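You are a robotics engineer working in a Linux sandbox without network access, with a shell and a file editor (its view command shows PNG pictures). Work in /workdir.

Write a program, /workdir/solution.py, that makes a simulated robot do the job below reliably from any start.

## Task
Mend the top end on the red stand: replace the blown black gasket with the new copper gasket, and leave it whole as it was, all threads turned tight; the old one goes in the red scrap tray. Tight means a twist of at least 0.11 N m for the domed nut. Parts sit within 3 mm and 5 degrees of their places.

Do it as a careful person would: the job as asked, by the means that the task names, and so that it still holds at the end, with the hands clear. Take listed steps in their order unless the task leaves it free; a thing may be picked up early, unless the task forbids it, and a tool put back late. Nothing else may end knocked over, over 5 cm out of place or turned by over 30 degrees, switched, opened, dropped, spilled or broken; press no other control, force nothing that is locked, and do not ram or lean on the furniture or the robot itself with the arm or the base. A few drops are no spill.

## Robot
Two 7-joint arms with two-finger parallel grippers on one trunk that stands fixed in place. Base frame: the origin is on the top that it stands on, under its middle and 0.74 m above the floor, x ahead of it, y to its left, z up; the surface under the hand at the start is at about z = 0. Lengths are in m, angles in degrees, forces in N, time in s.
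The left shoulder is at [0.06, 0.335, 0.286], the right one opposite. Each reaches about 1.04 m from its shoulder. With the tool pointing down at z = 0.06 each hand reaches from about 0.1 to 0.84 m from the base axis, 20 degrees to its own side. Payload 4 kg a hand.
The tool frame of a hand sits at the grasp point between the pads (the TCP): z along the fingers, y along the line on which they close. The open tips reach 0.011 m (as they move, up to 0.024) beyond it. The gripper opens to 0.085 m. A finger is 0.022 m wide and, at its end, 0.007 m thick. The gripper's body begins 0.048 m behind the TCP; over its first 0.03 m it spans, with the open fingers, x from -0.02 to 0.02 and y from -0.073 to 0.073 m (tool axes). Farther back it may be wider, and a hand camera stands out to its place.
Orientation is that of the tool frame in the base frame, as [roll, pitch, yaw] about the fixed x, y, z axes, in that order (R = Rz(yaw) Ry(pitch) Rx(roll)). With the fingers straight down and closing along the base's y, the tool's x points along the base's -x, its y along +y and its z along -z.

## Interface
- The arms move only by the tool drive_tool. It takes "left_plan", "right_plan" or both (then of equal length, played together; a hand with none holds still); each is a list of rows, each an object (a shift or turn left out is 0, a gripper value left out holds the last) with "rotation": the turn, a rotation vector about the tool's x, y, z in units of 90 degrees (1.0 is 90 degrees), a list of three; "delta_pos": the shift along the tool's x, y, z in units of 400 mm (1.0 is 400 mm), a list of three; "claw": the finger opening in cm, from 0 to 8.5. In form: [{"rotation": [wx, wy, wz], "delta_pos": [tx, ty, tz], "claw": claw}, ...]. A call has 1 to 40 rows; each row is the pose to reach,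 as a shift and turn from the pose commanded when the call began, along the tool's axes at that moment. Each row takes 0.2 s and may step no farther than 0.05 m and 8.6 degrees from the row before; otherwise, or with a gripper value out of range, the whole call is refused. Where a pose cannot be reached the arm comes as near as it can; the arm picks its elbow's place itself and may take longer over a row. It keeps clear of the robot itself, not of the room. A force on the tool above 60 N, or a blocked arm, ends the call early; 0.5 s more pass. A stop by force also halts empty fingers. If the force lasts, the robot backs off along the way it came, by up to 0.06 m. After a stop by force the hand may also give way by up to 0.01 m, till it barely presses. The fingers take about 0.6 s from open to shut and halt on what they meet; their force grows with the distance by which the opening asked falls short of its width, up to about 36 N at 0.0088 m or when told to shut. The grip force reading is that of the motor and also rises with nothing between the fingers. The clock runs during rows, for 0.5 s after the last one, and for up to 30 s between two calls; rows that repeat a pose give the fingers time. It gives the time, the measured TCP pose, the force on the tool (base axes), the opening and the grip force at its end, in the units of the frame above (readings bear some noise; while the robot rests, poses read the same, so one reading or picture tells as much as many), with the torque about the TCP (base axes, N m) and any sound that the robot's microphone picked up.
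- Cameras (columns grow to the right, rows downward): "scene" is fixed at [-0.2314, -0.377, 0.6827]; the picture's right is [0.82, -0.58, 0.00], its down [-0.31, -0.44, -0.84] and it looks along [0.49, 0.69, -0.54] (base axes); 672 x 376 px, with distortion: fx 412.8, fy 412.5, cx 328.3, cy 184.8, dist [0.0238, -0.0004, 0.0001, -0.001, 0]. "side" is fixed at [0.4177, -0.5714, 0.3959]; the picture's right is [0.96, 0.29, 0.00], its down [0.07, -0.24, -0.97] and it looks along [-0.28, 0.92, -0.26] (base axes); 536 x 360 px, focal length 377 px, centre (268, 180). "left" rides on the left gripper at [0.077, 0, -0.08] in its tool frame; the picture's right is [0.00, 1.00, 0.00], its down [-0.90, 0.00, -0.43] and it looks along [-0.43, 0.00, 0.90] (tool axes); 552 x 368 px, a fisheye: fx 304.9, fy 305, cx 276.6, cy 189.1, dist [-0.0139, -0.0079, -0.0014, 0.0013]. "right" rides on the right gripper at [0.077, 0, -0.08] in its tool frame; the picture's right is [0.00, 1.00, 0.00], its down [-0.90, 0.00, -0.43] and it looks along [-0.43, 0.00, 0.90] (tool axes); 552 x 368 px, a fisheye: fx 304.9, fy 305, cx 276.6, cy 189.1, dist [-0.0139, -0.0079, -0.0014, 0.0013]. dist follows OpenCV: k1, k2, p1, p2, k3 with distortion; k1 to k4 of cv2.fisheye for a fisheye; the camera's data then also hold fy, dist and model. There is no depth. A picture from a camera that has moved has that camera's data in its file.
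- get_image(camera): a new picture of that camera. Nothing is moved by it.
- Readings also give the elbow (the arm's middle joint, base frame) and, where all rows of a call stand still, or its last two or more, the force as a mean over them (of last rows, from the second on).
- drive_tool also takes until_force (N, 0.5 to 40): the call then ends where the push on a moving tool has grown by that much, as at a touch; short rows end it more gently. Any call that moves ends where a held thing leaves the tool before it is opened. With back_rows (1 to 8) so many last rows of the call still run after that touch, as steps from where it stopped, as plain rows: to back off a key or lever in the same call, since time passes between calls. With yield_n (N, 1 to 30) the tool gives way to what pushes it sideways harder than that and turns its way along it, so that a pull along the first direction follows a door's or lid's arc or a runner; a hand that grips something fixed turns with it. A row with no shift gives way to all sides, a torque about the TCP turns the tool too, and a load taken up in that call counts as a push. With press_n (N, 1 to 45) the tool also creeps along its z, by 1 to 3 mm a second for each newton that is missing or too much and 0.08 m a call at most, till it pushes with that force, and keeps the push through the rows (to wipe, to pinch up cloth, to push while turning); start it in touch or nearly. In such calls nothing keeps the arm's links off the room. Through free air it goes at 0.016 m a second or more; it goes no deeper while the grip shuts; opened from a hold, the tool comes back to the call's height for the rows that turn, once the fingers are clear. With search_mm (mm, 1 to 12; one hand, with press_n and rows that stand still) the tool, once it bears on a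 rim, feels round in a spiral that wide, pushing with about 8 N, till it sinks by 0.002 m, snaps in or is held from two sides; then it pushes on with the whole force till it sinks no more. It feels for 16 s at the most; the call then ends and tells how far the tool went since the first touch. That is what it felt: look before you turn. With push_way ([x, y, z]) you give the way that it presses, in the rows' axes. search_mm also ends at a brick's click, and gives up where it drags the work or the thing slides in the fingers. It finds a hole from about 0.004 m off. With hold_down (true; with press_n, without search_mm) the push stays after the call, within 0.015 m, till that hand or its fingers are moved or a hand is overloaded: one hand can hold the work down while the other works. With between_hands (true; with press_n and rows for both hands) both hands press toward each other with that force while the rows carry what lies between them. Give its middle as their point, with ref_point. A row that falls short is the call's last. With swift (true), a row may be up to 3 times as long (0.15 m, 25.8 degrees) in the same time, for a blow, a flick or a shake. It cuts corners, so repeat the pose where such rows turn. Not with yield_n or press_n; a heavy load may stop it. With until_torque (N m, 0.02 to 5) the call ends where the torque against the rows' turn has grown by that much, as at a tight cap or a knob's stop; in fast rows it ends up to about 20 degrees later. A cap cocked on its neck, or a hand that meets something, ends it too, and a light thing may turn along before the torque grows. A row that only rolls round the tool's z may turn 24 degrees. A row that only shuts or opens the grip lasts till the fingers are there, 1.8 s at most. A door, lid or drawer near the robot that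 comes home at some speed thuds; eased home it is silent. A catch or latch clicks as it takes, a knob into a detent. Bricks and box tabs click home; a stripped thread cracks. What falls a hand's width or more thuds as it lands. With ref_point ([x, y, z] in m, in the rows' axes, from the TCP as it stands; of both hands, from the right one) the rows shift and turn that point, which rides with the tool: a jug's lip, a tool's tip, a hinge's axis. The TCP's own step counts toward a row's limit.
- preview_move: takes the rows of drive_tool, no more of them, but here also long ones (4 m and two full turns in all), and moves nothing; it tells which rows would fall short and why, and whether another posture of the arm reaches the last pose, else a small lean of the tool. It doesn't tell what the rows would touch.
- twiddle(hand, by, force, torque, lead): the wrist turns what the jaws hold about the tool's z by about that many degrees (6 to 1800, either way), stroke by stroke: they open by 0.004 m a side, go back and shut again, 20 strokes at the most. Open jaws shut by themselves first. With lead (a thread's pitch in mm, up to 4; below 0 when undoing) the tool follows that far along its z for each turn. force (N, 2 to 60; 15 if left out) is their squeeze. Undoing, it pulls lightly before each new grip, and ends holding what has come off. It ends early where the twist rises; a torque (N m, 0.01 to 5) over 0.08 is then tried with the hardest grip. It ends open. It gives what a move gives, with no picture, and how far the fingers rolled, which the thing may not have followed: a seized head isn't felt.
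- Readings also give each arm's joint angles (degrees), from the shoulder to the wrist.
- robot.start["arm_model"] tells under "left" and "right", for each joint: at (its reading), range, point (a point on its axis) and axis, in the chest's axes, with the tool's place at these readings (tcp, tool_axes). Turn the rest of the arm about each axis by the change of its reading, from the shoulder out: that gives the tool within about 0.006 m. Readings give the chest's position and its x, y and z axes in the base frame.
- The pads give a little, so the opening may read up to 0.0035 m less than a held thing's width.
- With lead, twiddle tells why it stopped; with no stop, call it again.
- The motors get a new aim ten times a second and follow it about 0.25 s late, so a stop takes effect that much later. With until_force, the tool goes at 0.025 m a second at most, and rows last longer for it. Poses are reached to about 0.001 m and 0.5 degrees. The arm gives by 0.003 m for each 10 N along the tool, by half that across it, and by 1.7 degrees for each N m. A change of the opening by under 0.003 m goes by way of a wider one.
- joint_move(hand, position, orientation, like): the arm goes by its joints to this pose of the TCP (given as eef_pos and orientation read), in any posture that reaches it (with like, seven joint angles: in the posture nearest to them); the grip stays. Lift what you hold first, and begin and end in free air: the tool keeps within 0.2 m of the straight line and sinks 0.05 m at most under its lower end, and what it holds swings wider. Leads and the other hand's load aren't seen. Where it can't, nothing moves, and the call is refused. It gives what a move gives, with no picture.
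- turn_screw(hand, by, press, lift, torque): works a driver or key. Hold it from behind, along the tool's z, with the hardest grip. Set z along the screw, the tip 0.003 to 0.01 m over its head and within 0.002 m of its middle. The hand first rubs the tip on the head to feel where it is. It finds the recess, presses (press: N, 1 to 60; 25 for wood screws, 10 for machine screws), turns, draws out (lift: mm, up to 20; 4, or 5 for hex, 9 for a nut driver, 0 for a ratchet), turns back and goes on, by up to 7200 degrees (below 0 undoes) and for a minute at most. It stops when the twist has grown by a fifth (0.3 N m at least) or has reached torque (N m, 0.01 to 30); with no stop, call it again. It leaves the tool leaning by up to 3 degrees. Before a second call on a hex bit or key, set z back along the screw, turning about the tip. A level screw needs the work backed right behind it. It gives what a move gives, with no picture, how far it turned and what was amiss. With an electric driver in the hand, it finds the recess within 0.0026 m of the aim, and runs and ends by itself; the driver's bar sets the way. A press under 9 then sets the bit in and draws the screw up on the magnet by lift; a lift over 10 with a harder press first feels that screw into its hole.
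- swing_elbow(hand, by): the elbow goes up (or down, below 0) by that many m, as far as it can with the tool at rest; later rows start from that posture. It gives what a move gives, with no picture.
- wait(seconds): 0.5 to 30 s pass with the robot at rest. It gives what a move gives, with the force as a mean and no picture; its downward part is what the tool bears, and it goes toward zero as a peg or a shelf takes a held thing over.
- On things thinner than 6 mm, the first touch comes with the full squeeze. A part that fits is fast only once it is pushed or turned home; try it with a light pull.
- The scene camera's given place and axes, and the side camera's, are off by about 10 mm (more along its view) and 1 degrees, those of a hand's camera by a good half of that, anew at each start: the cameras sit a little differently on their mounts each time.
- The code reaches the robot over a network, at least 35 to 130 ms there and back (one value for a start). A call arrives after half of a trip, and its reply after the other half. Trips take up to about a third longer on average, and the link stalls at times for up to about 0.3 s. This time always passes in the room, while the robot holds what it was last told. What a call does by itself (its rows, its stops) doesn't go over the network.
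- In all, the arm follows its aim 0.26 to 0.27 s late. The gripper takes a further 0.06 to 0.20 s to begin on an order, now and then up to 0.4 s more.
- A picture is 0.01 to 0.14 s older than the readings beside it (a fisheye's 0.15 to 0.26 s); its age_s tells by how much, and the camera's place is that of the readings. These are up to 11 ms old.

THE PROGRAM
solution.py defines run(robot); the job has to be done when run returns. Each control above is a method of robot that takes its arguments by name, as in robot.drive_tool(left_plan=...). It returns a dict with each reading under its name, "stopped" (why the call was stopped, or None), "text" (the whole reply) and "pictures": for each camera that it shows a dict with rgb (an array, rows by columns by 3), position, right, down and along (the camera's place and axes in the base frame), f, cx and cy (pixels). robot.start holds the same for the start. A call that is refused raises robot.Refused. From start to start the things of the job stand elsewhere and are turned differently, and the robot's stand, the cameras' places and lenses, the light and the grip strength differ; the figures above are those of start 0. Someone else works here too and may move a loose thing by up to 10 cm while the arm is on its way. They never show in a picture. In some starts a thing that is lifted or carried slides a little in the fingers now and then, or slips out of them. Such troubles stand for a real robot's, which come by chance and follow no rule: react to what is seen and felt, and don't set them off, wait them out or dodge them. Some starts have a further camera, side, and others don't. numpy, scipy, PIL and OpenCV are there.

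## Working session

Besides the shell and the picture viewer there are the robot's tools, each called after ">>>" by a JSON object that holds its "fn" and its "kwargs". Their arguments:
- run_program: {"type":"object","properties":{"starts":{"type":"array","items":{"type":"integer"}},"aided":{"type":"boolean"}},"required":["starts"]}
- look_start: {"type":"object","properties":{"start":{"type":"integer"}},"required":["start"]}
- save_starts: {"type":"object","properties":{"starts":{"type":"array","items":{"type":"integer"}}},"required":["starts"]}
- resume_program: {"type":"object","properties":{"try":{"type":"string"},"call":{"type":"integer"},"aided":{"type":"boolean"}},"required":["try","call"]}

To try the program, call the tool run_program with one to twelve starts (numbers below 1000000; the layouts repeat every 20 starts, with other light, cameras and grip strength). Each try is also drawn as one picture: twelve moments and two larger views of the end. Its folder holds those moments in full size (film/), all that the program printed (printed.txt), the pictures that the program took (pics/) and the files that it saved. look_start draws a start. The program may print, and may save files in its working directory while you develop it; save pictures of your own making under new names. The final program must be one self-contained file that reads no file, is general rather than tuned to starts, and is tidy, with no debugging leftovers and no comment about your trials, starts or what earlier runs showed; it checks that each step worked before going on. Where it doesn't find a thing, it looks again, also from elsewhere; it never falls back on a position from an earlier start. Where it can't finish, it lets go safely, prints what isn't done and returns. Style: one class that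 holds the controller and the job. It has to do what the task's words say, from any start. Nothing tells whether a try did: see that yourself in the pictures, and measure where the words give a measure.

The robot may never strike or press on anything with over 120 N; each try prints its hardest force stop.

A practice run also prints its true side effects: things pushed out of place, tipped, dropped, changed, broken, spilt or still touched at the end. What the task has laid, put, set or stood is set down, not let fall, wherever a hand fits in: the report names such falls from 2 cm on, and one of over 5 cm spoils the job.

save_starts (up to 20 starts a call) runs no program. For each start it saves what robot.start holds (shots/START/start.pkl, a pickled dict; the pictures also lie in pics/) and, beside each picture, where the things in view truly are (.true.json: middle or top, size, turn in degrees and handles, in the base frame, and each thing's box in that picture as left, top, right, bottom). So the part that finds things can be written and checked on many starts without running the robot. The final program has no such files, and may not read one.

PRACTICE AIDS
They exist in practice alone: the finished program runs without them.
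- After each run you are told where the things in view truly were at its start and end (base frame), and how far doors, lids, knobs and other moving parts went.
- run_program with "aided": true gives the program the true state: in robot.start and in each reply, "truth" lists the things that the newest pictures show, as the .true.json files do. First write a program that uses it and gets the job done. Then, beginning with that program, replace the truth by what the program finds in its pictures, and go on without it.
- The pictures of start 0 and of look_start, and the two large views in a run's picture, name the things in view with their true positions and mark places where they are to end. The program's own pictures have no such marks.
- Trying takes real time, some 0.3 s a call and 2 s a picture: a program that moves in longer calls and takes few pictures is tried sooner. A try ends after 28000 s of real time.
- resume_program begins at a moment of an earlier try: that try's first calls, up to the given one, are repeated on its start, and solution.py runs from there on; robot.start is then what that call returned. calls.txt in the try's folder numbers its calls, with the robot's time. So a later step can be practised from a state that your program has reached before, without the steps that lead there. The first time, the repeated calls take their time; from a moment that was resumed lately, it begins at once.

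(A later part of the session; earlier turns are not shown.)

>>> {"fn": "run_program", "kwargs": {"starts": [120,121,122,123,124,125,126,127,128,129,130,131]}}

```text
start 120: the program ran to its end; ended at 1216 s after 508 calls; force stops 0; side effects: none; picture: runs/022_start120/film.png
truly, at the start (base frame, m): new copper gasket middle [0.328, 0.023, 0.021], turned -78.0 degrees; finned cylinder head middle [0.184, 0.208, 0.129], turned -90.0 degrees; camshaft middle [0.185, 0.215, 0.151], turned -90.0 degrees; rocker carrier middle [0.185, 0.205, 0.162], turned -90.0 degrees; domed nut middle [0.161, 0.234, 0.182], turned -90.0 degrees; domed nut middle [0.209, 0.234, 0.182], turned -90.0 degrees; domed nut middle [0.161, 0.176, 0.182], turned -90.0 degrees; domed nut middle [0.209, 0.176, 0.182], turned -90.0 degrees; blown black gasket middle [0.185, 0.195, 0.097], turned -90.0 degrees; scrap tray top [0.172, 0.015, 0.004], turned -90.0 degrees; top end leaflet middle [0.511, 0.147, 0.133], turned -94.0 degrees; wooden gasket rest middle [0.325, 0.038, 0.01], turned -78.0 degrees; ramp plate middle [0.35, -0.15, 0.007], turned -90.0 degrees
truly, at the end (base frame, m): new copper gasket middle [0.186, 0.195, 0.097], turned -90.0 degrees; finned cylinder head middle [0.184, 0.209, 0.129], turned -90.0 degrees; camshaft middle [0.185, 0.215, 0.151], turned -90.0 degrees; rocker carrier middle [0.186, 0.205, 0.162], turned -90.0 degrees; domed nut middle [0.161, 0.234, 0.182], turned -103.0 degrees; domed nut middle [0.209, 0.234, 0.182], turned 127.0 degrees; domed nut middle [0.161, 0.176, 0.182], turned 134.0 degrees; domed nut middle [0.209, 0.176, 0.182], turned 120.0 degrees; blown black gasket middle [0.172, 0.023, 0.005],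 turned -90.0 degrees; scrap tray top [0.172, 0.015, 0.004], turned -90.0 degrees; red scrap tray middle [0.172, 0.015, 0.012], turned -90.0 degrees; wooden gasket rest middle [0.325, 0.038, 0.01], turned -78.0 degrees; steel parts pan middle [0.315, 0.38, 0.008], turned -90.0 degrees; beige shorts middle [0.038, 0.711, 0.028], its own corners (two of the hem, then the upper outer ends) [[-0.037, 0.703, 0.001], [0.053, 0.804, 0.002], [0.003, 0.761, 0.023], [0.137, 0.75, 0.001]], the middle of its top edge [0.099, 0.765, 0.017], 20% lying open; top end leaflet middle [0.511, 0.147, 0.133], turned -94.0 degrees
nut 1 is tight: 0.23 N m
nut 2 is tight: 0.25 N m
nut 3 is tight: 0.26 N m
nut 4 is tight: 0.26 N m
The top end is mended.

start 121: the program ran to its end; ended at 1260 s after 512 calls; force stops 0; side effects: none; picture: runs/022_start121/film.png
truly, at the start (base frame, m): new copper gasket middle [0.415, -0.07, 0.021], turned -90.0 degrees; finned cylinder head middle [0.284, 0.108, 0.129], turned -90.0 degrees; camshaft middle [0.285, 0.115, 0.151], turned -90.0 degrees; rocker carrier middle [0.285, 0.105, 0.162], turned -90.0 degrees; domed nut middle [0.261, 0.134, 0.182], turned -90.0 degrees; domed nut middle [0.309, 0.134, 0.182], turned -90.0 degrees; domed nut middle [0.261, 0.076, 0.182], turned -90.0 degrees; domed nut middle [0.309, 0.076, 0.182], turned -90.0 degrees; blown black gasket middle [0.285, 0.095, 0.097], turned -90.0 degrees; scrap tray top [0.281, -0.058, 0.004], turned -99.0 degrees; steel parts pan middle [0.415, 0.28, 0.008], turned -90.0 degrees; top end leaflet middle [0.596, 0.035, 0.133], turned -86.0 degrees
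truly, at the end (base frame, m): new copper gasket middle [0.286, 0.095, 0.097], turned -90.0 degrees; finned cylinder head middle [0.285, 0.108, 0.129], turned -90.0 degrees; camshaft middle [0.286, 0.114, 0.151], turned -90.0 degrees; rocker carrier middle [0.284, 0.105, 0.162], turned -90.0 degrees; domed nut middle [0.261, 0.134, 0.182], turned 130.0 degrees; domed nut middle [0.309, 0.134, 0.182], turned 122.0 degrees; domed nut middle [0.261, 0.076, 0.182], turned 128.0 degrees; domed nut middle [0.309, 0.076, 0.182], turned 105.0 degrees; blown black gasket middle [0.284, -0.05, 0.005], turned -98.0 degrees; scrap tray top [0.282, -0.058, 0.004], turned -99.0 degrees; red scrap tray middle [0.282, -0.058, 0.012], turned -99.0 degrees; wooden gasket rest middle [0.415, -0.055, 0.01], turned -90.0 degrees; steel parts pan middle [0.415, 0.28, 0.008], turned -90.0 degrees; beige shorts middle [0.138, 0.611, 0.028], its own corners (two of the hem, then the upper outer ends) [[0.063, 0.603, 0.001], [0.153, 0.704, 0.002], [0.103, 0.661, 0.023], [0.237, 0.65, 0.001]], the middle of its top edge [0.199, 0.665, 0.017], 20% lying open; top end leaflet middle [0.596, 0.035, 0.133], turned -86.0 degrees
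nut 1 is tight: 0.22 N m
nut 2 is tight: 0.21 N m
nut 3 is tight: 0.21 N m
nut 4 is tight: 0.19 N m
The top end is mended.

start 122: the program ran to its end; ended at 1227 s after 501 calls; force stops 0; side effects: none; picture: runs/022_start122/film.png
truly, at the start (base frame, m): new copper gasket middle [0.308, 0.114, 0.021], turned -104.0 degrees; finned cylinder head middle [0.184, 0.209, 0.129], turned -90.0 degrees; camshaft middle [0.185, 0.215, 0.151], turned -90.0 degrees; rocker carrier middle [0.185, 0.205, 0.162], turned -90.0 degrees; domed nut middle [0.161, 0.234, 0.182], turned -90.0 degrees; domed nut middle [0.209, 0.234, 0.182], turned -90.0 degrees; domed nut middle [0.161, 0.176, 0.182], turned -90.0 degrees; domed nut middle [0.209, 0.176, 0.182], turned -90.0 degrees; blown black gasket middle [0.185, 0.195, 0.097], turned -90.0 degrees; scrap tray top [0.172, 0.015, 0.004], turned -90.0 degrees; top end leaflet middle [0.502, 0.215, 0.133], turned -95.0 degrees; wooden gasket rest middle [0.312, 0.129, 0.01], turned -104.0 degrees; red scrap tray middle [0.172, 0.015, 0.012], turned -90.0 degrees; steel parts pan middle [0.315, 0.38, 0.008], turned -90.0 degrees; ramp plate middle [0.35, -0.15, 0.007], turned -90.0 degrees; black starter ratchet middle [0.25, -0.15, 0.005], turned -90.0 degrees
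truly, at the end (base frame, m): new copper gasket middle [0.185, 0.195, 0.097], turned -90.0 degrees; finned cylinder head middle [0.185, 0.209, 0.129], turned -90.0 degrees; camshaft middle [0.186, 0.215, 0.151], turned -90.0 degrees; rocker carrier middle [0.184, 0.205, 0.162], turned -90.0 degrees; domed nut middle [0.161, 0.234, 0.182], turned -93.0 degrees; domed nut middle [0.209, 0.234, 0.182], turned 124.0 degrees; domed nut middle [0.161, 0.176, 0.182], turned 143.0 degrees; domed nut middle [0.209, 0.176, 0.182], turned 140.0 degrees; blown black gasket middle [0.174, 0.023, 0.005], turned -90.0 degrees; scrap tray top [0.172, 0.015, 0.004], turned -90.0 degrees; wooden gasket rest middle [0.312, 0.129, 0.01], turned -104.0 degrees; red scrap tray middle [0.172, 0.015, 0.012], turned -90.0 degrees; steel parts pan middle [0.315, 0.38, 0.008], turned -90.0 degrees; top end leaflet middle [0.502, 0.215, 0.133], turned -95.0 degrees; beige shorts middle [0.037, 0.711, 0.028], its own corners (two of the hem, then the upper outer ends) [[-0.037, 0.703, 0.001], [0.053, 0.804, 0.002], [0.003, 0.761, 0.023], [0.137, 0.75, 0.001]], the middle of its top edge [0.099, 0.765, 0.017], 20% lying open
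nut 1 is tight: 0.17 N m
nut 2 is tight: 0.19 N m
nut 3 is tight: 0.17 N m
nut 4 is tight: 0.19 N m
The top end is mended.

start 123: the program ran to its end; ended at 1210 s after 506 calls; force stops 0; side effects: none; picture: runs/022_start123/film.png
truly, at the start (base frame, m): new copper gasket middle [0.423, 0.018, 0.021], turned -80.0 degrees; finned cylinder head middle [0.284, 0.108, 0.129], turned -90.0 degrees; camshaft middle [0.285, 0.115, 0.151], turned -90.0 degrees; rocker carrier middle [0.285, 0.105, 0.162], turned -90.0 degrees; domed nut middle [0.261, 0.134, 0.182], turned -90.0 degrees; domed nut middle [0.309, 0.134, 0.182], turned -90.0 degrees; domed nut middle [0.261, 0.076, 0.182], turned -90.0 degrees; domed nut middle [0.309, 0.076, 0.182], turned -90.0 degrees; blown black gasket middle [0.285, 0.095, 0.097], turned -90.0 degrees; scrap tray top [0.272, -0.085, 0.004], turned -90.0 degrees; steel parts pan middle [0.415, 0.28, 0.008], turned -90.0 degrees; red scrap tray middle [0.272, -0.085, 0.012], turned -90.0 degrees; wooden gasket rest middle [0.421, 0.034, 0.01], turned -80.0 degrees; long steel sleeve middle [0.275, -0.255, 0.02], turned -90.0 degrees; top end leaflet middle [0.61, 0.064, 0.133], turned -86.0 degrees; black starter ratchet middle [0.35, -0.25, 0.005], turned -90.0 degrees
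truly, at the end (base frame, m): new copper gasket middle [0.285, 0.094, 0.097], turned -90.0 degrees; finned cylinder head middle [0.285, 0.108, 0.129], turned -90.0 degrees; camshaft middle [0.286, 0.114, 0.151], turned -90.0 degrees; rocker carrier middle [0.284, 0.104, 0.162], turned -90.0 degrees; domed nut middle [0.261, 0.134, 0.182], turned 127.0 degrees; domed nut middle [0.309, 0.134, 0.182], turned 119.0 degrees; domed nut middle [0.261, 0.076, 0.182], turned 109.0 degrees; domed nut middle [0.309, 0.076, 0.182], turned 120.0 degrees; blown black gasket middle [0.272, -0.077, 0.005], turned -90.0 degrees; scrap tray top [0.272, -0.085, 0.004], turned -90.0 degrees; wooden gasket rest middle [0.421, 0.034, 0.01], turned -80.0 degrees; red scrap tray middle [0.272, -0.085, 0.012], turned -90.0 degrees; steel parts pan middle [0.415, 0.28, 0.008], turned -90.0 degrees; beige shorts middle [0.138, 0.611, 0.028], its own corners (two of the hem, then the upper outer ends) [[0.063, 0.603, 0.001], [0.153, 0.704, 0.002], [0.103, 0.661, 0.023], [0.237, 0.65, 0.001]], the middle of its top edge [0.199, 0.665, 0.017], 20% lying open; top end leaflet middle [0.61, 0.064, 0.133], turned -86.0 degrees
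nut 1 is tight: 0.19 N m
nut 2 is tight: 0.19 N m
nut 3 is tight: 0.21 N m
nut 4 is tight: 0.23 N m
The top end is mended.

start 124: the program ran to its end; ended at 1215 s after 510 calls; force stops 0; side effects: none; picture: runs/022_start124/film.png
truly, at the start (base frame, m): new copper gasket middle [0.313, -0.055, 0.021], turned -88.0 degrees; finned cylinder head middle [0.184, 0.108, 0.129], turned -90.0 degrees; camshaft middle [0.185, 0.115, 0.151], turned -90.0 degrees; rocker carrier middle [0.185, 0.105, 0.162], turned -90.0 degrees; domed nut middle [0.161, 0.134, 0.182], turned -90.0 degrees; domed nut middle [0.209, 0.134, 0.182], turned -90.0 degrees; domed nut middle [0.161, 0.076, 0.182], turned -90.0 degrees; domed nut middle [0.209, 0.076, 0.182], turned -90.0 degrees; blown black gasket middle [0.185, 0.095, 0.097], turned -90.0 degrees; scrap tray top [0.172, -0.085, 0.004], turned -90.0 degrees; top end leaflet middle [0.501, 0.054, 0.133], turned -85.0 degrees; steel parts pan middle [0.315, 0.28, 0.008], turned -90.0 degrees; wooden gasket rest middle [0.313, -0.039, 0.01], turned -88.0 degrees
truly, at the end (base frame, m): new copper gasket middle [0.185, 0.094, 0.097], turned -90.0 degrees; finned cylinder head middle [0.185, 0.109, 0.129], turned -90.0 degrees; camshaft middle [0.185, 0.116, 0.151], turned -90.0 degrees; rocker carrier middle [0.184, 0.105, 0.162], turned -90.0 degrees; domed nut middle [0.161, 0.134, 0.182], turned 139.0 degrees; domed nut middle [0.209, 0.134, 0.182], turned 129.0 degrees; domed nut middle [0.161, 0.076, 0.182], turned 118.0 degrees; domed nut middle [0.209, 0.076, 0.182], turned 111.0 degrees; blown black gasket middle [0.175, -0.092, 0.005], turned 90.0 degrees; scrap tray top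 [0.172, -0.085, 0.004], turned -90.0 degrees; red scrap tray middle [0.172, -0.085, 0.012], turned -90.0 degrees; wooden gasket rest middle [0.313, -0.039, 0.01], turned -88.0 degrees; steel parts pan middle [0.315, 0.28, 0.008], turned -90.0 degrees; beige shorts middle [0.038, 0.611, 0.028], its own corners (two of the hem, then the upper outer ends) [[-0.037, 0.603, 0.001], [0.053, 0.704, 0.002], [0.003, 0.661, 0.023], [0.137, 0.65, 0.001]], the middle of its top edge [0.099, 0.665, 0.017], 20% lying open; top end leaflet middle [0.501, 0.054, 0.133], turned -85.0 degrees
nut 1 is tight: 0.24 N m
nut 2 is tight: 0.20 N m
nut 3 is tight: 0.20 N m
nut 4 is tight: 0.25 N m
The top end is mended.

start 125: the program ran to its end; ended at 1265 s after 552 calls; force stops 0; side effects: none; picture: runs/022_start125/film.png
truly, at the start (base frame, m): new copper gasket middle [0.326, 0.077, 0.021], turned -89.0 degrees; finned cylinder head middle [0.184, 0.208, 0.129], turned -90.0 degrees; camshaft middle [0.185, 0.215, 0.151], turned -90.0 degrees; rocker carrier middle [0.185, 0.205, 0.162], turned -90.0 degrees; domed nut middle [0.161, 0.234, 0.182], turned -90.0 degrees; domed nut middle [0.209, 0.234, 0.182], turned -90.0 degrees; domed nut middle [0.161, 0.176, 0.182], turned -90.0 degrees; domed nut middle [0.209, 0.176, 0.182], turned -90.0 degrees; blown black gasket middle [0.185, 0.195, 0.097], turned -90.0 degrees; scrap tray top [0.172, 0.015, 0.004], turned -90.0 degrees; top end leaflet middle [0.514, 0.249, 0.133], turned -86.0 degrees; wooden gasket rest middle [0.325, 0.092, 0.01], turned -89.0 degrees; steel parts pan middle [0.315, 0.38, 0.008], turned -90.0 degrees; ramp plate middle [0.35, -0.15, 0.007], turned -90.0 degrees
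truly, at the end (base frame, m): new copper gasket middle [0.186, 0.194, 0.097], turned -90.0 degrees; finned cylinder head middle [0.184, 0.209, 0.129], turned -90.0 degrees; camshaft middle [0.185, 0.215, 0.151], turned -90.0 degrees; rocker carrier middle [0.185, 0.206, 0.162], turned -90.0 degrees; domed nut middle [0.161, 0.234, 0.182], turned 85.0 degrees; domed nut middle [0.209, 0.234, 0.182], turned 116.0 degrees; domed nut middle [0.161, 0.176, 0.182], turned 135.0 degrees; domed nut middle [0.209, 0.176, 0.182], turned 122.0 degrees; blown black gasket middle [0.174, 0.023, 0.005], turned -90.0 degrees; scrap tray top [0.172, 0.015, 0.004], turned -90.0 degrees; red scrap tray middle [0.172, 0.015, 0.012], turned -90.0 degrees; wooden gasket rest middle [0.325, 0.092, 0.01], turned -89.0 degrees; steel parts pan middle [0.315, 0.38, 0.008], turned -90.0 degrees; beige shorts middle [0.038, 0.711, 0.028], its own corners (two of the hem, then the upper outer ends) [[-0.037, 0.703, 0.001], [0.053, 0.804, 0.002], [0.003, 0.761, 0.023], [0.137, 0.75, 0.001]], the middle of its top edge [0.099, 0.765, 0.017], 20% lying open; top end leaflet middle [0.514, 0.249, 0.133], turned -86.0 degrees
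nut 1 is tight: 0.25 N m
nut 2 is tight: 0.21 N m
nut 3 is tight: 0.23 N m
nut 4 is tight: 0.24 N m
The top end is mended.

start 126: the program ran to its end; ended at 1038 s after 558 calls; force stops 0; side effects: none; picture: runs/022_start126/film.png
truly, at the start (base frame, m): new copper gasket middle [0.318, 0.024, 0.021], turned -97.0 degrees; finned cylinder head middle [0.184, 0.159, 0.129], turned -90.0 degrees; camshaft middle [0.185, 0.165, 0.151], turned -90.0 degrees; rocker carrier middle [0.185, 0.155, 0.162], turned -90.0 degrees; domed nut middle [0.161, 0.184, 0.182], turned -90.0 degrees; domed nut middle [0.209, 0.184, 0.182], turned -90.0 degrees; domed nut middle [0.161, 0.126, 0.182], turned -90.0 degrees; domed nut middle [0.209, 0.126, 0.182], turned -90.0 degrees; blown black gasket middle [0.185, 0.145, 0.097], turned -90.0 degrees; scrap tray top [0.172, -0.035, 0.004], turned -90.0 degrees; top end leaflet middle [0.496, 0.204, 0.133], turned -94.0 degrees; wooden gasket rest middle [0.32, 0.04, 0.01], turned -97.0 degrees; red scrap tray middle [0.172, -0.035, 0.012], turned -90.0 degrees; ramp plate middle [0.35, -0.2, 0.007], turned -90.0 degrees; steel parts pan middle [0.315, 0.33, 0.008], turned -90.0 degrees; black starter ratchet middle [0.25, -0.2, 0.005], turned -90.0 degrees
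truly, at the end (base frame, m): new copper gasket middle [0.185, 0.145, 0.097], turned -90.0 degrees; finned cylinder head middle [0.183, 0.158, 0.129], turned -90.0 degrees; camshaft middle [0.184, 0.164, 0.151], turned -90.0 degrees; rocker carrier middle [0.184, 0.155, 0.162], turned -90.0 degrees; domed nut middle [0.161, 0.184, 0.182], turned 143.0 degrees; domed nut middle [0.216, 0.36, 0.009], turned -46.0 degrees; domed nut middle [0.054, 0.133, 0.009], turned 30.0 degrees; domed nut middle [0.209, 0.126, 0.182], turned 139.0 degrees; blown black gasket middle [0.172, -0.044, 0.005], turned 90.0 degrees; scrap tray top [0.172, -0.035, 0.004], turned -90.0 degrees; steel parts pan middle [0.315, 0.33, 0.008], turned -90.0 degrees; wooden gasket rest middle [0.32, 0.04, 0.01], turned -97.0 degrees; top end leaflet middle [0.496, 0.204, 0.133], turned -94.0 degrees; red scrap tray middle [0.172, -0.035, 0.012], turned -90.0 degrees; beige shorts middle [0.037, 0.661, 0.028], its own corners (two of the hem, then the upper outer ends) [[-0.037, 0.653, 0.001], [0.053, 0.754, 0.002], [0.003, 0.711, 0.023], [0.137, 0.7, 0.001]], the middle of its top edge [0.099, 0.715, 0.017], 20% lying open
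Stopped: nut 3 is nowhere to be seen. Not done: screw on the nuts, check that the nuts are tight, inspect the work.

start 127: the program ran to its end; ended at 1212 s after 486 calls; force stops 0; side effects: none; picture: runs/022_start127/film.png
truly, at the start (base frame, m): new copper gasket middle [0.412, 0.085, 0.021], turned -90.0 degrees; finned cylinder head middle [0.284, 0.209, 0.129], turned -90.0 degrees; camshaft middle [0.285, 0.215, 0.151], turned -90.0 degrees; rocker carrier middle [0.285, 0.205, 0.162], turned -90.0 degrees; domed nut middle [0.261, 0.234, 0.182], turned -90.0 degrees; domed nut middle [0.309, 0.234, 0.182], turned -90.0 degrees; domed nut middle [0.261, 0.176, 0.182], turned -90.0 degrees; domed nut middle [0.309, 0.176, 0.182], turned -90.0 degrees; blown black gasket middle [0.285, 0.195, 0.097], turned -90.0 degrees; scrap tray top [0.272, 0.015, 0.004], turned -90.0 degrees; top end leaflet middle [0.585, 0.192, 0.133], turned -91.0 degrees; wooden gasket rest middle [0.412, 0.1, 0.01], turned -90.0 degrees
truly, at the end (base frame, m): new copper gasket middle [0.284, 0.195, 0.097], turned -90.0 degrees; finned cylinder head middle [0.284, 0.209, 0.129], turned -90.0 degrees; camshaft middle [0.285, 0.215, 0.151], turned -90.0 degrees; rocker carrier middle [0.284, 0.205, 0.162], turned -90.0 degrees; domed nut middle [0.261, 0.234, 0.182], turned 132.0 degrees; domed nut middle [0.309, 0.234, 0.182], turned 123.0 degrees; domed nut middle [0.261, 0.176, 0.182], turned 122.0 degrees; domed nut middle [0.309, 0.176, 0.182], turned 123.0 degrees; blown black gasket middle [0.272, 0.024, 0.005], turned -91.0 degrees; scrap tray top [0.272, 0.015, 0.004], turned -90.0 degrees; wooden gasket rest middle [0.412,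 0.1, 0.01], turned -90.0 degrees; red scrap tray middle [0.272, 0.015, 0.012], turned -90.0 degrees; steel parts pan middle [0.415, 0.38, 0.008], turned -90.0 degrees; top end leaflet middle [0.585, 0.192, 0.133], turned -91.0 degrees; beige shorts middle [0.137, 0.711, 0.028], its own corners (two of the hem, then the upper outer ends) [[0.063, 0.703, 0.001], [0.153, 0.804, 0.002], [0.103, 0.761, 0.023], [0.237, 0.75, 0.001]], the middle of its top edge [0.199, 0.765, 0.017], 20% lying open
nut 1 is tight: 0.23 N m
nut 2 is tight: 0.21 N m
nut 3 is tight: 0.26 N m
nut 4 is tight: 0.27 N m
The top end is mended.

start 128: the program ran to its end; ended at 1409 s after 627 calls; force stops 0; side effects: none; picture: runs/022_start128/film.png
truly, at the start (base frame, m): new copper gasket middle [0.315, 0.127, 0.021], turned -95.0 degrees; finned cylinder head middle [0.184, 0.259, 0.129], turned -90.0 degrees; camshaft middle [0.185, 0.265, 0.151], turned -90.0 degrees; rocker carrier middle [0.185, 0.255, 0.162], turned -90.0 degrees; domed nut middle [0.161, 0.284, 0.182], turned -90.0 degrees; domed nut middle [0.209, 0.284, 0.182], turned -90.0 degrees; domed nut middle [0.161, 0.226, 0.182], turned -90.0 degrees; domed nut middle [0.209, 0.226, 0.182], turned -90.0 degrees; blown black gasket middle [0.185, 0.245, 0.097], turned -90.0 degrees; scrap tray top [0.172, 0.065, 0.004], turned -90.0 degrees; top end leaflet middle [0.498, 0.257, 0.133], turned -89.0 degrees; wooden gasket rest middle [0.317, 0.142, 0.01], turned -95.0 degrees; ramp plate middle [0.35, -0.1, 0.007], turned -90.0 degrees; black starter ratchet middle [0.25, -0.1, 0.005], turned -90.0 degrees; red scrap tray middle [0.172, 0.065, 0.012], turned -90.0 degrees; long steel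 sleeve middle [0.175, -0.105, 0.02], turned -90.0 degrees
truly, at the end (base frame, m): new copper gasket middle [0.184, 0.244, 0.097], turned -90.0 degrees; finned cylinder head middle [0.184, 0.259, 0.129], turned -90.0 degrees; camshaft middle [0.185, 0.266, 0.151], turned -90.0 degrees; rocker carrier middle [0.184, 0.256, 0.162], turned -90.0 degrees; domed nut middle [0.161, 0.284, 0.182], turned -60.0 degrees; domed nut middle [0.209, 0.284, 0.182], turned 134.0 degrees; domed nut middle [0.161, 0.226, 0.182], turned -102.0 degrees; domed nut middle [0.209, 0.226, 0.182], turned 134.0 degrees; blown black gasket middle [0.173, 0.073, 0.005], turned -90.0 degrees; scrap tray top [0.172, 0.065, 0.004], turned -90.0 degrees; wooden gasket rest middle [0.317, 0.142, 0.01], turned -95.0 degrees; steel parts pan middle [0.315, 0.43, 0.008], turned -90.0 degrees; red scrap tray middle [0.172, 0.065, 0.012], turned -90.0 degrees; top end leaflet middle [0.498, 0.257, 0.133], turned -89.0 degrees; beige shorts middle [0.037, 0.761, 0.028], its own corners (two of the hem, then the upper outer ends) [[-0.037, 0.753, 0.001], [0.053, 0.854, 0.002], [0.003, 0.811, 0.023], [0.137, 0.8, 0.001]], the middle of its top edge [0.099, 0.815, 0.017], 20% lying open
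nut 1 is tight: 0.26 N m
nut 2 is tight: 0.21 N m
nut 3 is tight: 0.17 N m
nut 4 is tight: 0.25 N m
The top end is mended.

start 129: the program ran to its end; ended at 1236 s after 526 calls; force stops 0; side effects: none; picture: runs/022_start129/film.png
truly, at the start (base frame, m): new copper gasket middle [0.429, 0.062, 0.021], turned -99.0 degrees; finned cylinder head middle [0.284, 0.108, 0.129], turned -90.0 degrees; camshaft middle [0.285, 0.115, 0.151], turned -90.0 degrees; rocker carrier middle [0.285, 0.105, 0.162], turned -90.0 degrees; domed nut middle [0.261, 0.134, 0.182], turned -90.0 degrees; domed nut middle [0.309, 0.134, 0.182], turned -90.0 degrees; domed nut middle [0.261, 0.076, 0.182], turned -90.0 degrees; domed nut middle [0.309, 0.076, 0.182], turned -90.0 degrees; blown black gasket middle [0.285, 0.095, 0.097], turned -90.0 degrees; scrap tray top [0.272, -0.085, 0.004], turned -90.0 degrees; top end leaflet middle [0.618, 0.146, 0.133], turned -90.0 degrees; wooden gasket rest middle [0.431, 0.078, 0.01], turned -99.0 degrees; red scrap tray middle [0.272, -0.085, 0.012], turned -90.0 degrees; ramp plate middle [0.45, -0.25, 0.007], turned -90.0 degrees; black starter ratchet middle [0.35, -0.25, 0.005], turned -90.0 degrees; long steel sleeve middle [0.275, -0.255, 0.02], turned -90.0 degrees
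truly, at the end (base frame, m): new copper gasket middle [0.284, 0.094, 0.097], turned -90.0 degrees; finned cylinder head middle [0.285, 0.108, 0.129], turned -90.0 degrees; camshaft middle [0.286, 0.115, 0.151], turned -90.0 degrees; rocker carrier middle [0.284, 0.105, 0.162], turned -90.0 degrees; domed nut middle [0.261, 0.134, 0.182], turned 129.0 degrees; domed nut middle [0.309, 0.134, 0.182], turned 122.0 degrees; domed nut middle [0.261, 0.076, 0.182], turned 126.0 degrees; domed nut middle [0.309, 0.076, 0.182], turned 121.0 degrees; blown black gasket middle [0.272, -0.077, 0.005], turned -90.0 degrees; scrap tray top [0.272, -0.085, 0.004], turned -90.0 degrees; wooden gasket rest middle [0.431, 0.078, 0.01], turned -99.0 degrees; red scrap tray middle [0.272, -0.085, 0.012], turned -90.0 degrees; steel parts pan middle [0.415, 0.28, 0.008], turned -90.0 degrees; beige shorts middle [0.138, 0.611, 0.028], its own corners (two of the hem, then the upper outer ends) [[0.063, 0.603, 0.001], [0.153, 0.704, 0.002], [0.103, 0.661, 0.023], [0.237, 0.65, 0.001]], the middle of its top edge [0.199, 0.665, 0.017], 20% lying open; top end leaflet middle [0.618, 0.146, 0.133], turned -90.0 degrees
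nut 1 is tight: 0.21 N m
nut 2 is tight: 0.20 N m
nut 3 is tight: 0.19 N m
nut 4 is tight: 0.21 N m
The top end is mended.

start 130: the program ran to its end; ended at 1381 s after 644 calls; force stops 0; side effects: none; picture: runs/022_start130/film.png
truly, at the start (base frame, m): new copper gasket middle [0.417, -0.104, 0.021], turned -93.0 degrees; finned cylinder head middle [0.284, 0.108, 0.129], turned -90.0 degrees; camshaft middle [0.285, 0.115, 0.151], turned -90.0 degrees; rocker carrier middle [0.285, 0.105, 0.162], turned -90.0 degrees; domed nut middle [0.261, 0.134, 0.182], turned -90.0 degrees; domed nut middle [0.309, 0.134, 0.182], turned -90.0 degrees; domed nut middle [0.261, 0.076, 0.182], turned -90.0 degrees; domed nut middle [0.309, 0.076, 0.182], turned -90.0 degrees; blown black gasket middle [0.285, 0.095, 0.097], turned -90.0 degrees; scrap tray top [0.267, -0.053, 0.004], turned -99.0 degrees; top end leaflet middle [0.591, 0.148, 0.133], turned -86.0 degrees; wooden gasket rest middle [0.417, -0.089, 0.01], turned -93.0 degrees
truly, at the end (base frame, m): new copper gasket middle [0.284, 0.095, 0.097], turned -91.0 degrees; finned cylinder head middle [0.284, 0.108, 0.129], turned -89.0 degrees; camshaft middle [0.285, 0.115, 0.151], turned -89.0 degrees; rocker carrier middle [0.284, 0.104, 0.162], turned -90.0 degrees; domed nut middle [0.261, 0.134, 0.182], turned -55.0 degrees; domed nut middle [0.309, 0.134, 0.182], turned 112.0 degrees; domed nut middle [0.261, 0.076, 0.182], turned 120.0 degrees; domed nut middle [0.309, 0.076, 0.182], turned 118.0 degrees; blown black gasket middle [0.268, -0.045, 0.005], turned -98.0 degrees; scrap tray top [0.267, -0.053, 0.004], turned -99.0 degrees; red scrap tray middle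 [0.267, -0.053, 0.012], turned -99.0 degrees; steel parts pan middle [0.415, 0.28, 0.008], turned -90.0 degrees; wooden gasket rest middle [0.417, -0.089, 0.01], turned -93.0 degrees; top end leaflet middle [0.591, 0.148, 0.133], turned -86.0 degrees; beige shorts middle [0.138, 0.611, 0.028], its own corners (two of the hem, then the upper outer ends) [[0.063, 0.603, 0.001], [0.153, 0.704, 0.002], [0.103, 0.661, 0.023], [0.237, 0.65, 0.001]], the middle of its top edge [0.199, 0.665, 0.017], 20% lying open
nut 1 is tight: 0.27 N m
nut 2 is tight: 0.25 N m
nut 3 is tight: 0.29 N m
nut 4 is tight: 0.22 N m
The top end is mended.

start 131: the program ran to its end; ended at 1197 s after 480 calls; force stops 0; side effects: none; picture: runs/022_start131/film.png
truly, at the start (base frame, m): new copper gasket middle [0.415, -0.05, 0.021], turned -100.0 degrees; finned cylinder head middle [0.284, 0.159, 0.129], turned -90.0 degrees; camshaft middle [0.285, 0.165, 0.151], turned -90.0 degrees; rocker carrier middle [0.285, 0.155, 0.162], turned -90.0 degrees; domed nut middle [0.261, 0.184, 0.182], turned -90.0 degrees; domed nut middle [0.309, 0.184, 0.182], turned -90.0 degrees; domed nut middle [0.261, 0.126, 0.182], turned -90.0 degrees; domed nut middle [0.309, 0.126, 0.182], turned -90.0 degrees; blown black gasket middle [0.285, 0.145, 0.097], turned -90.0 degrees; scrap tray top [0.272, -0.035, 0.004], turned -90.0 degrees; steel parts pan middle [0.415, 0.33, 0.008], turned -90.0 degrees; top end leaflet middle [0.587, 0.115, 0.133], turned -90.0 degrees; wooden gasket rest middle [0.418, -0.035, 0.01], turned -100.0 degrees; folded grey shorts middle [0.442, 0.662, 0.024], turned 1.0 degrees; ramp plate middle [0.45, -0.2, 0.007], turned -90.0 degrees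; black starter ratchet middle [0.35, -0.2, 0.005], turned -90.0 degrees
truly, at the end (base frame, m): new copper gasket middle [0.285, 0.145, 0.097], turned -90.0 degrees; finned cylinder head middle [0.284, 0.158, 0.129], turned -91.0 degrees; camshaft middle [0.285, 0.165, 0.151], turned -91.0 degrees; rocker carrier middle [0.284, 0.155, 0.162], turned -90.0 degrees; domed nut middle [0.261, 0.184, 0.182], turned 133.0 degrees; domed nut middle [0.309, 0.184, 0.182], turned 127.0 degrees; domed nut middle [0.261, 0.126, 0.182], turned 129.0 degrees; domed nut middle [0.309, 0.126, 0.182], turned 122.0 degrees; blown black gasket middle [0.271, -0.026, 0.005], turned -90.0 degrees; scrap tray top [0.272, -0.035, 0.004], turned -90.0 degrees; red scrap tray middle [0.272, -0.035, 0.012], turned -90.0 degrees; steel parts pan middle [0.415, 0.33, 0.008], turned -90.0 degrees; wooden gasket rest middle [0.418, -0.035, 0.01], turned -100.0 degrees; top end leaflet middle [0.587, 0.115, 0.133], turned -90.0 degrees; beige shorts middle [0.137, 0.661, 0.028], its own corners (two of the hem, then the upper outer ends) [[0.063, 0.653, 0.001], [0.153, 0.754, 0.002], [0.103, 0.711, 0.023], [0.237, 0.7, 0.001]], the middle of its top edge [0.199, 0.715, 0.017], 20% lying open
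nut 1 is tight: 0.20 N m
nut 2 is tight: 0.21 N m
nut 3 is tight: 0.18 N m
nut 4 is tight: 0.18 N m
The top end is mended.
```

```bash
cd /workdir; ls runs | tail -15; wc -l dev/job.py; cat runs/022_start126/printed.txt | tail -20; ls runs/022_start126
```

```text
021_start112
021_start116
021_start117
022_start120
022_start121
022_start122
022_start123
022_start124
022_start125
022_start126
022_start127
022_start128
022_start129
022_start130
022_start131
1298 dev/job.py
Stopped: nut 3 is nowhere to be seen. Not done: screw on the nuts, check that the nuts are tight, inspect the work.
calls.txt
film
film.png
log.txt
pics
printed.txt
solution.py
state.pkl
v000.pkl
v001.pkl
v002.pkl
v003.pkl
v004.pkl
v005.pkl
v006.pkl
v007.pkl
v008.pkl
v009.pkl
v010.pkl
v011.pkl
v012.pkl
v013.pkl
v014.pkl
v015.pkl
v016.pkl
v017.pkl
v018.pkl
v019.pkl
v020.pkl
v021.pkl
v022.pkl
v023.pkl
v024.pkl
v025.pkl
v026.pkl
v027.pkl
v028.pkl
v029.pkl
v030.pkl
v031.pkl
v032.pkl
v033.pkl
v034.pkl
v035.pkl
v036.pkl
v037.pkl
v038.pkl
v039.pkl
v040.pkl
v041.pkl
v042.pkl
v043.pkl
v044.pkl
v045.pkl
v046.pkl
v047.pkl
v048.pkl
v049.pkl
v050.pkl
```

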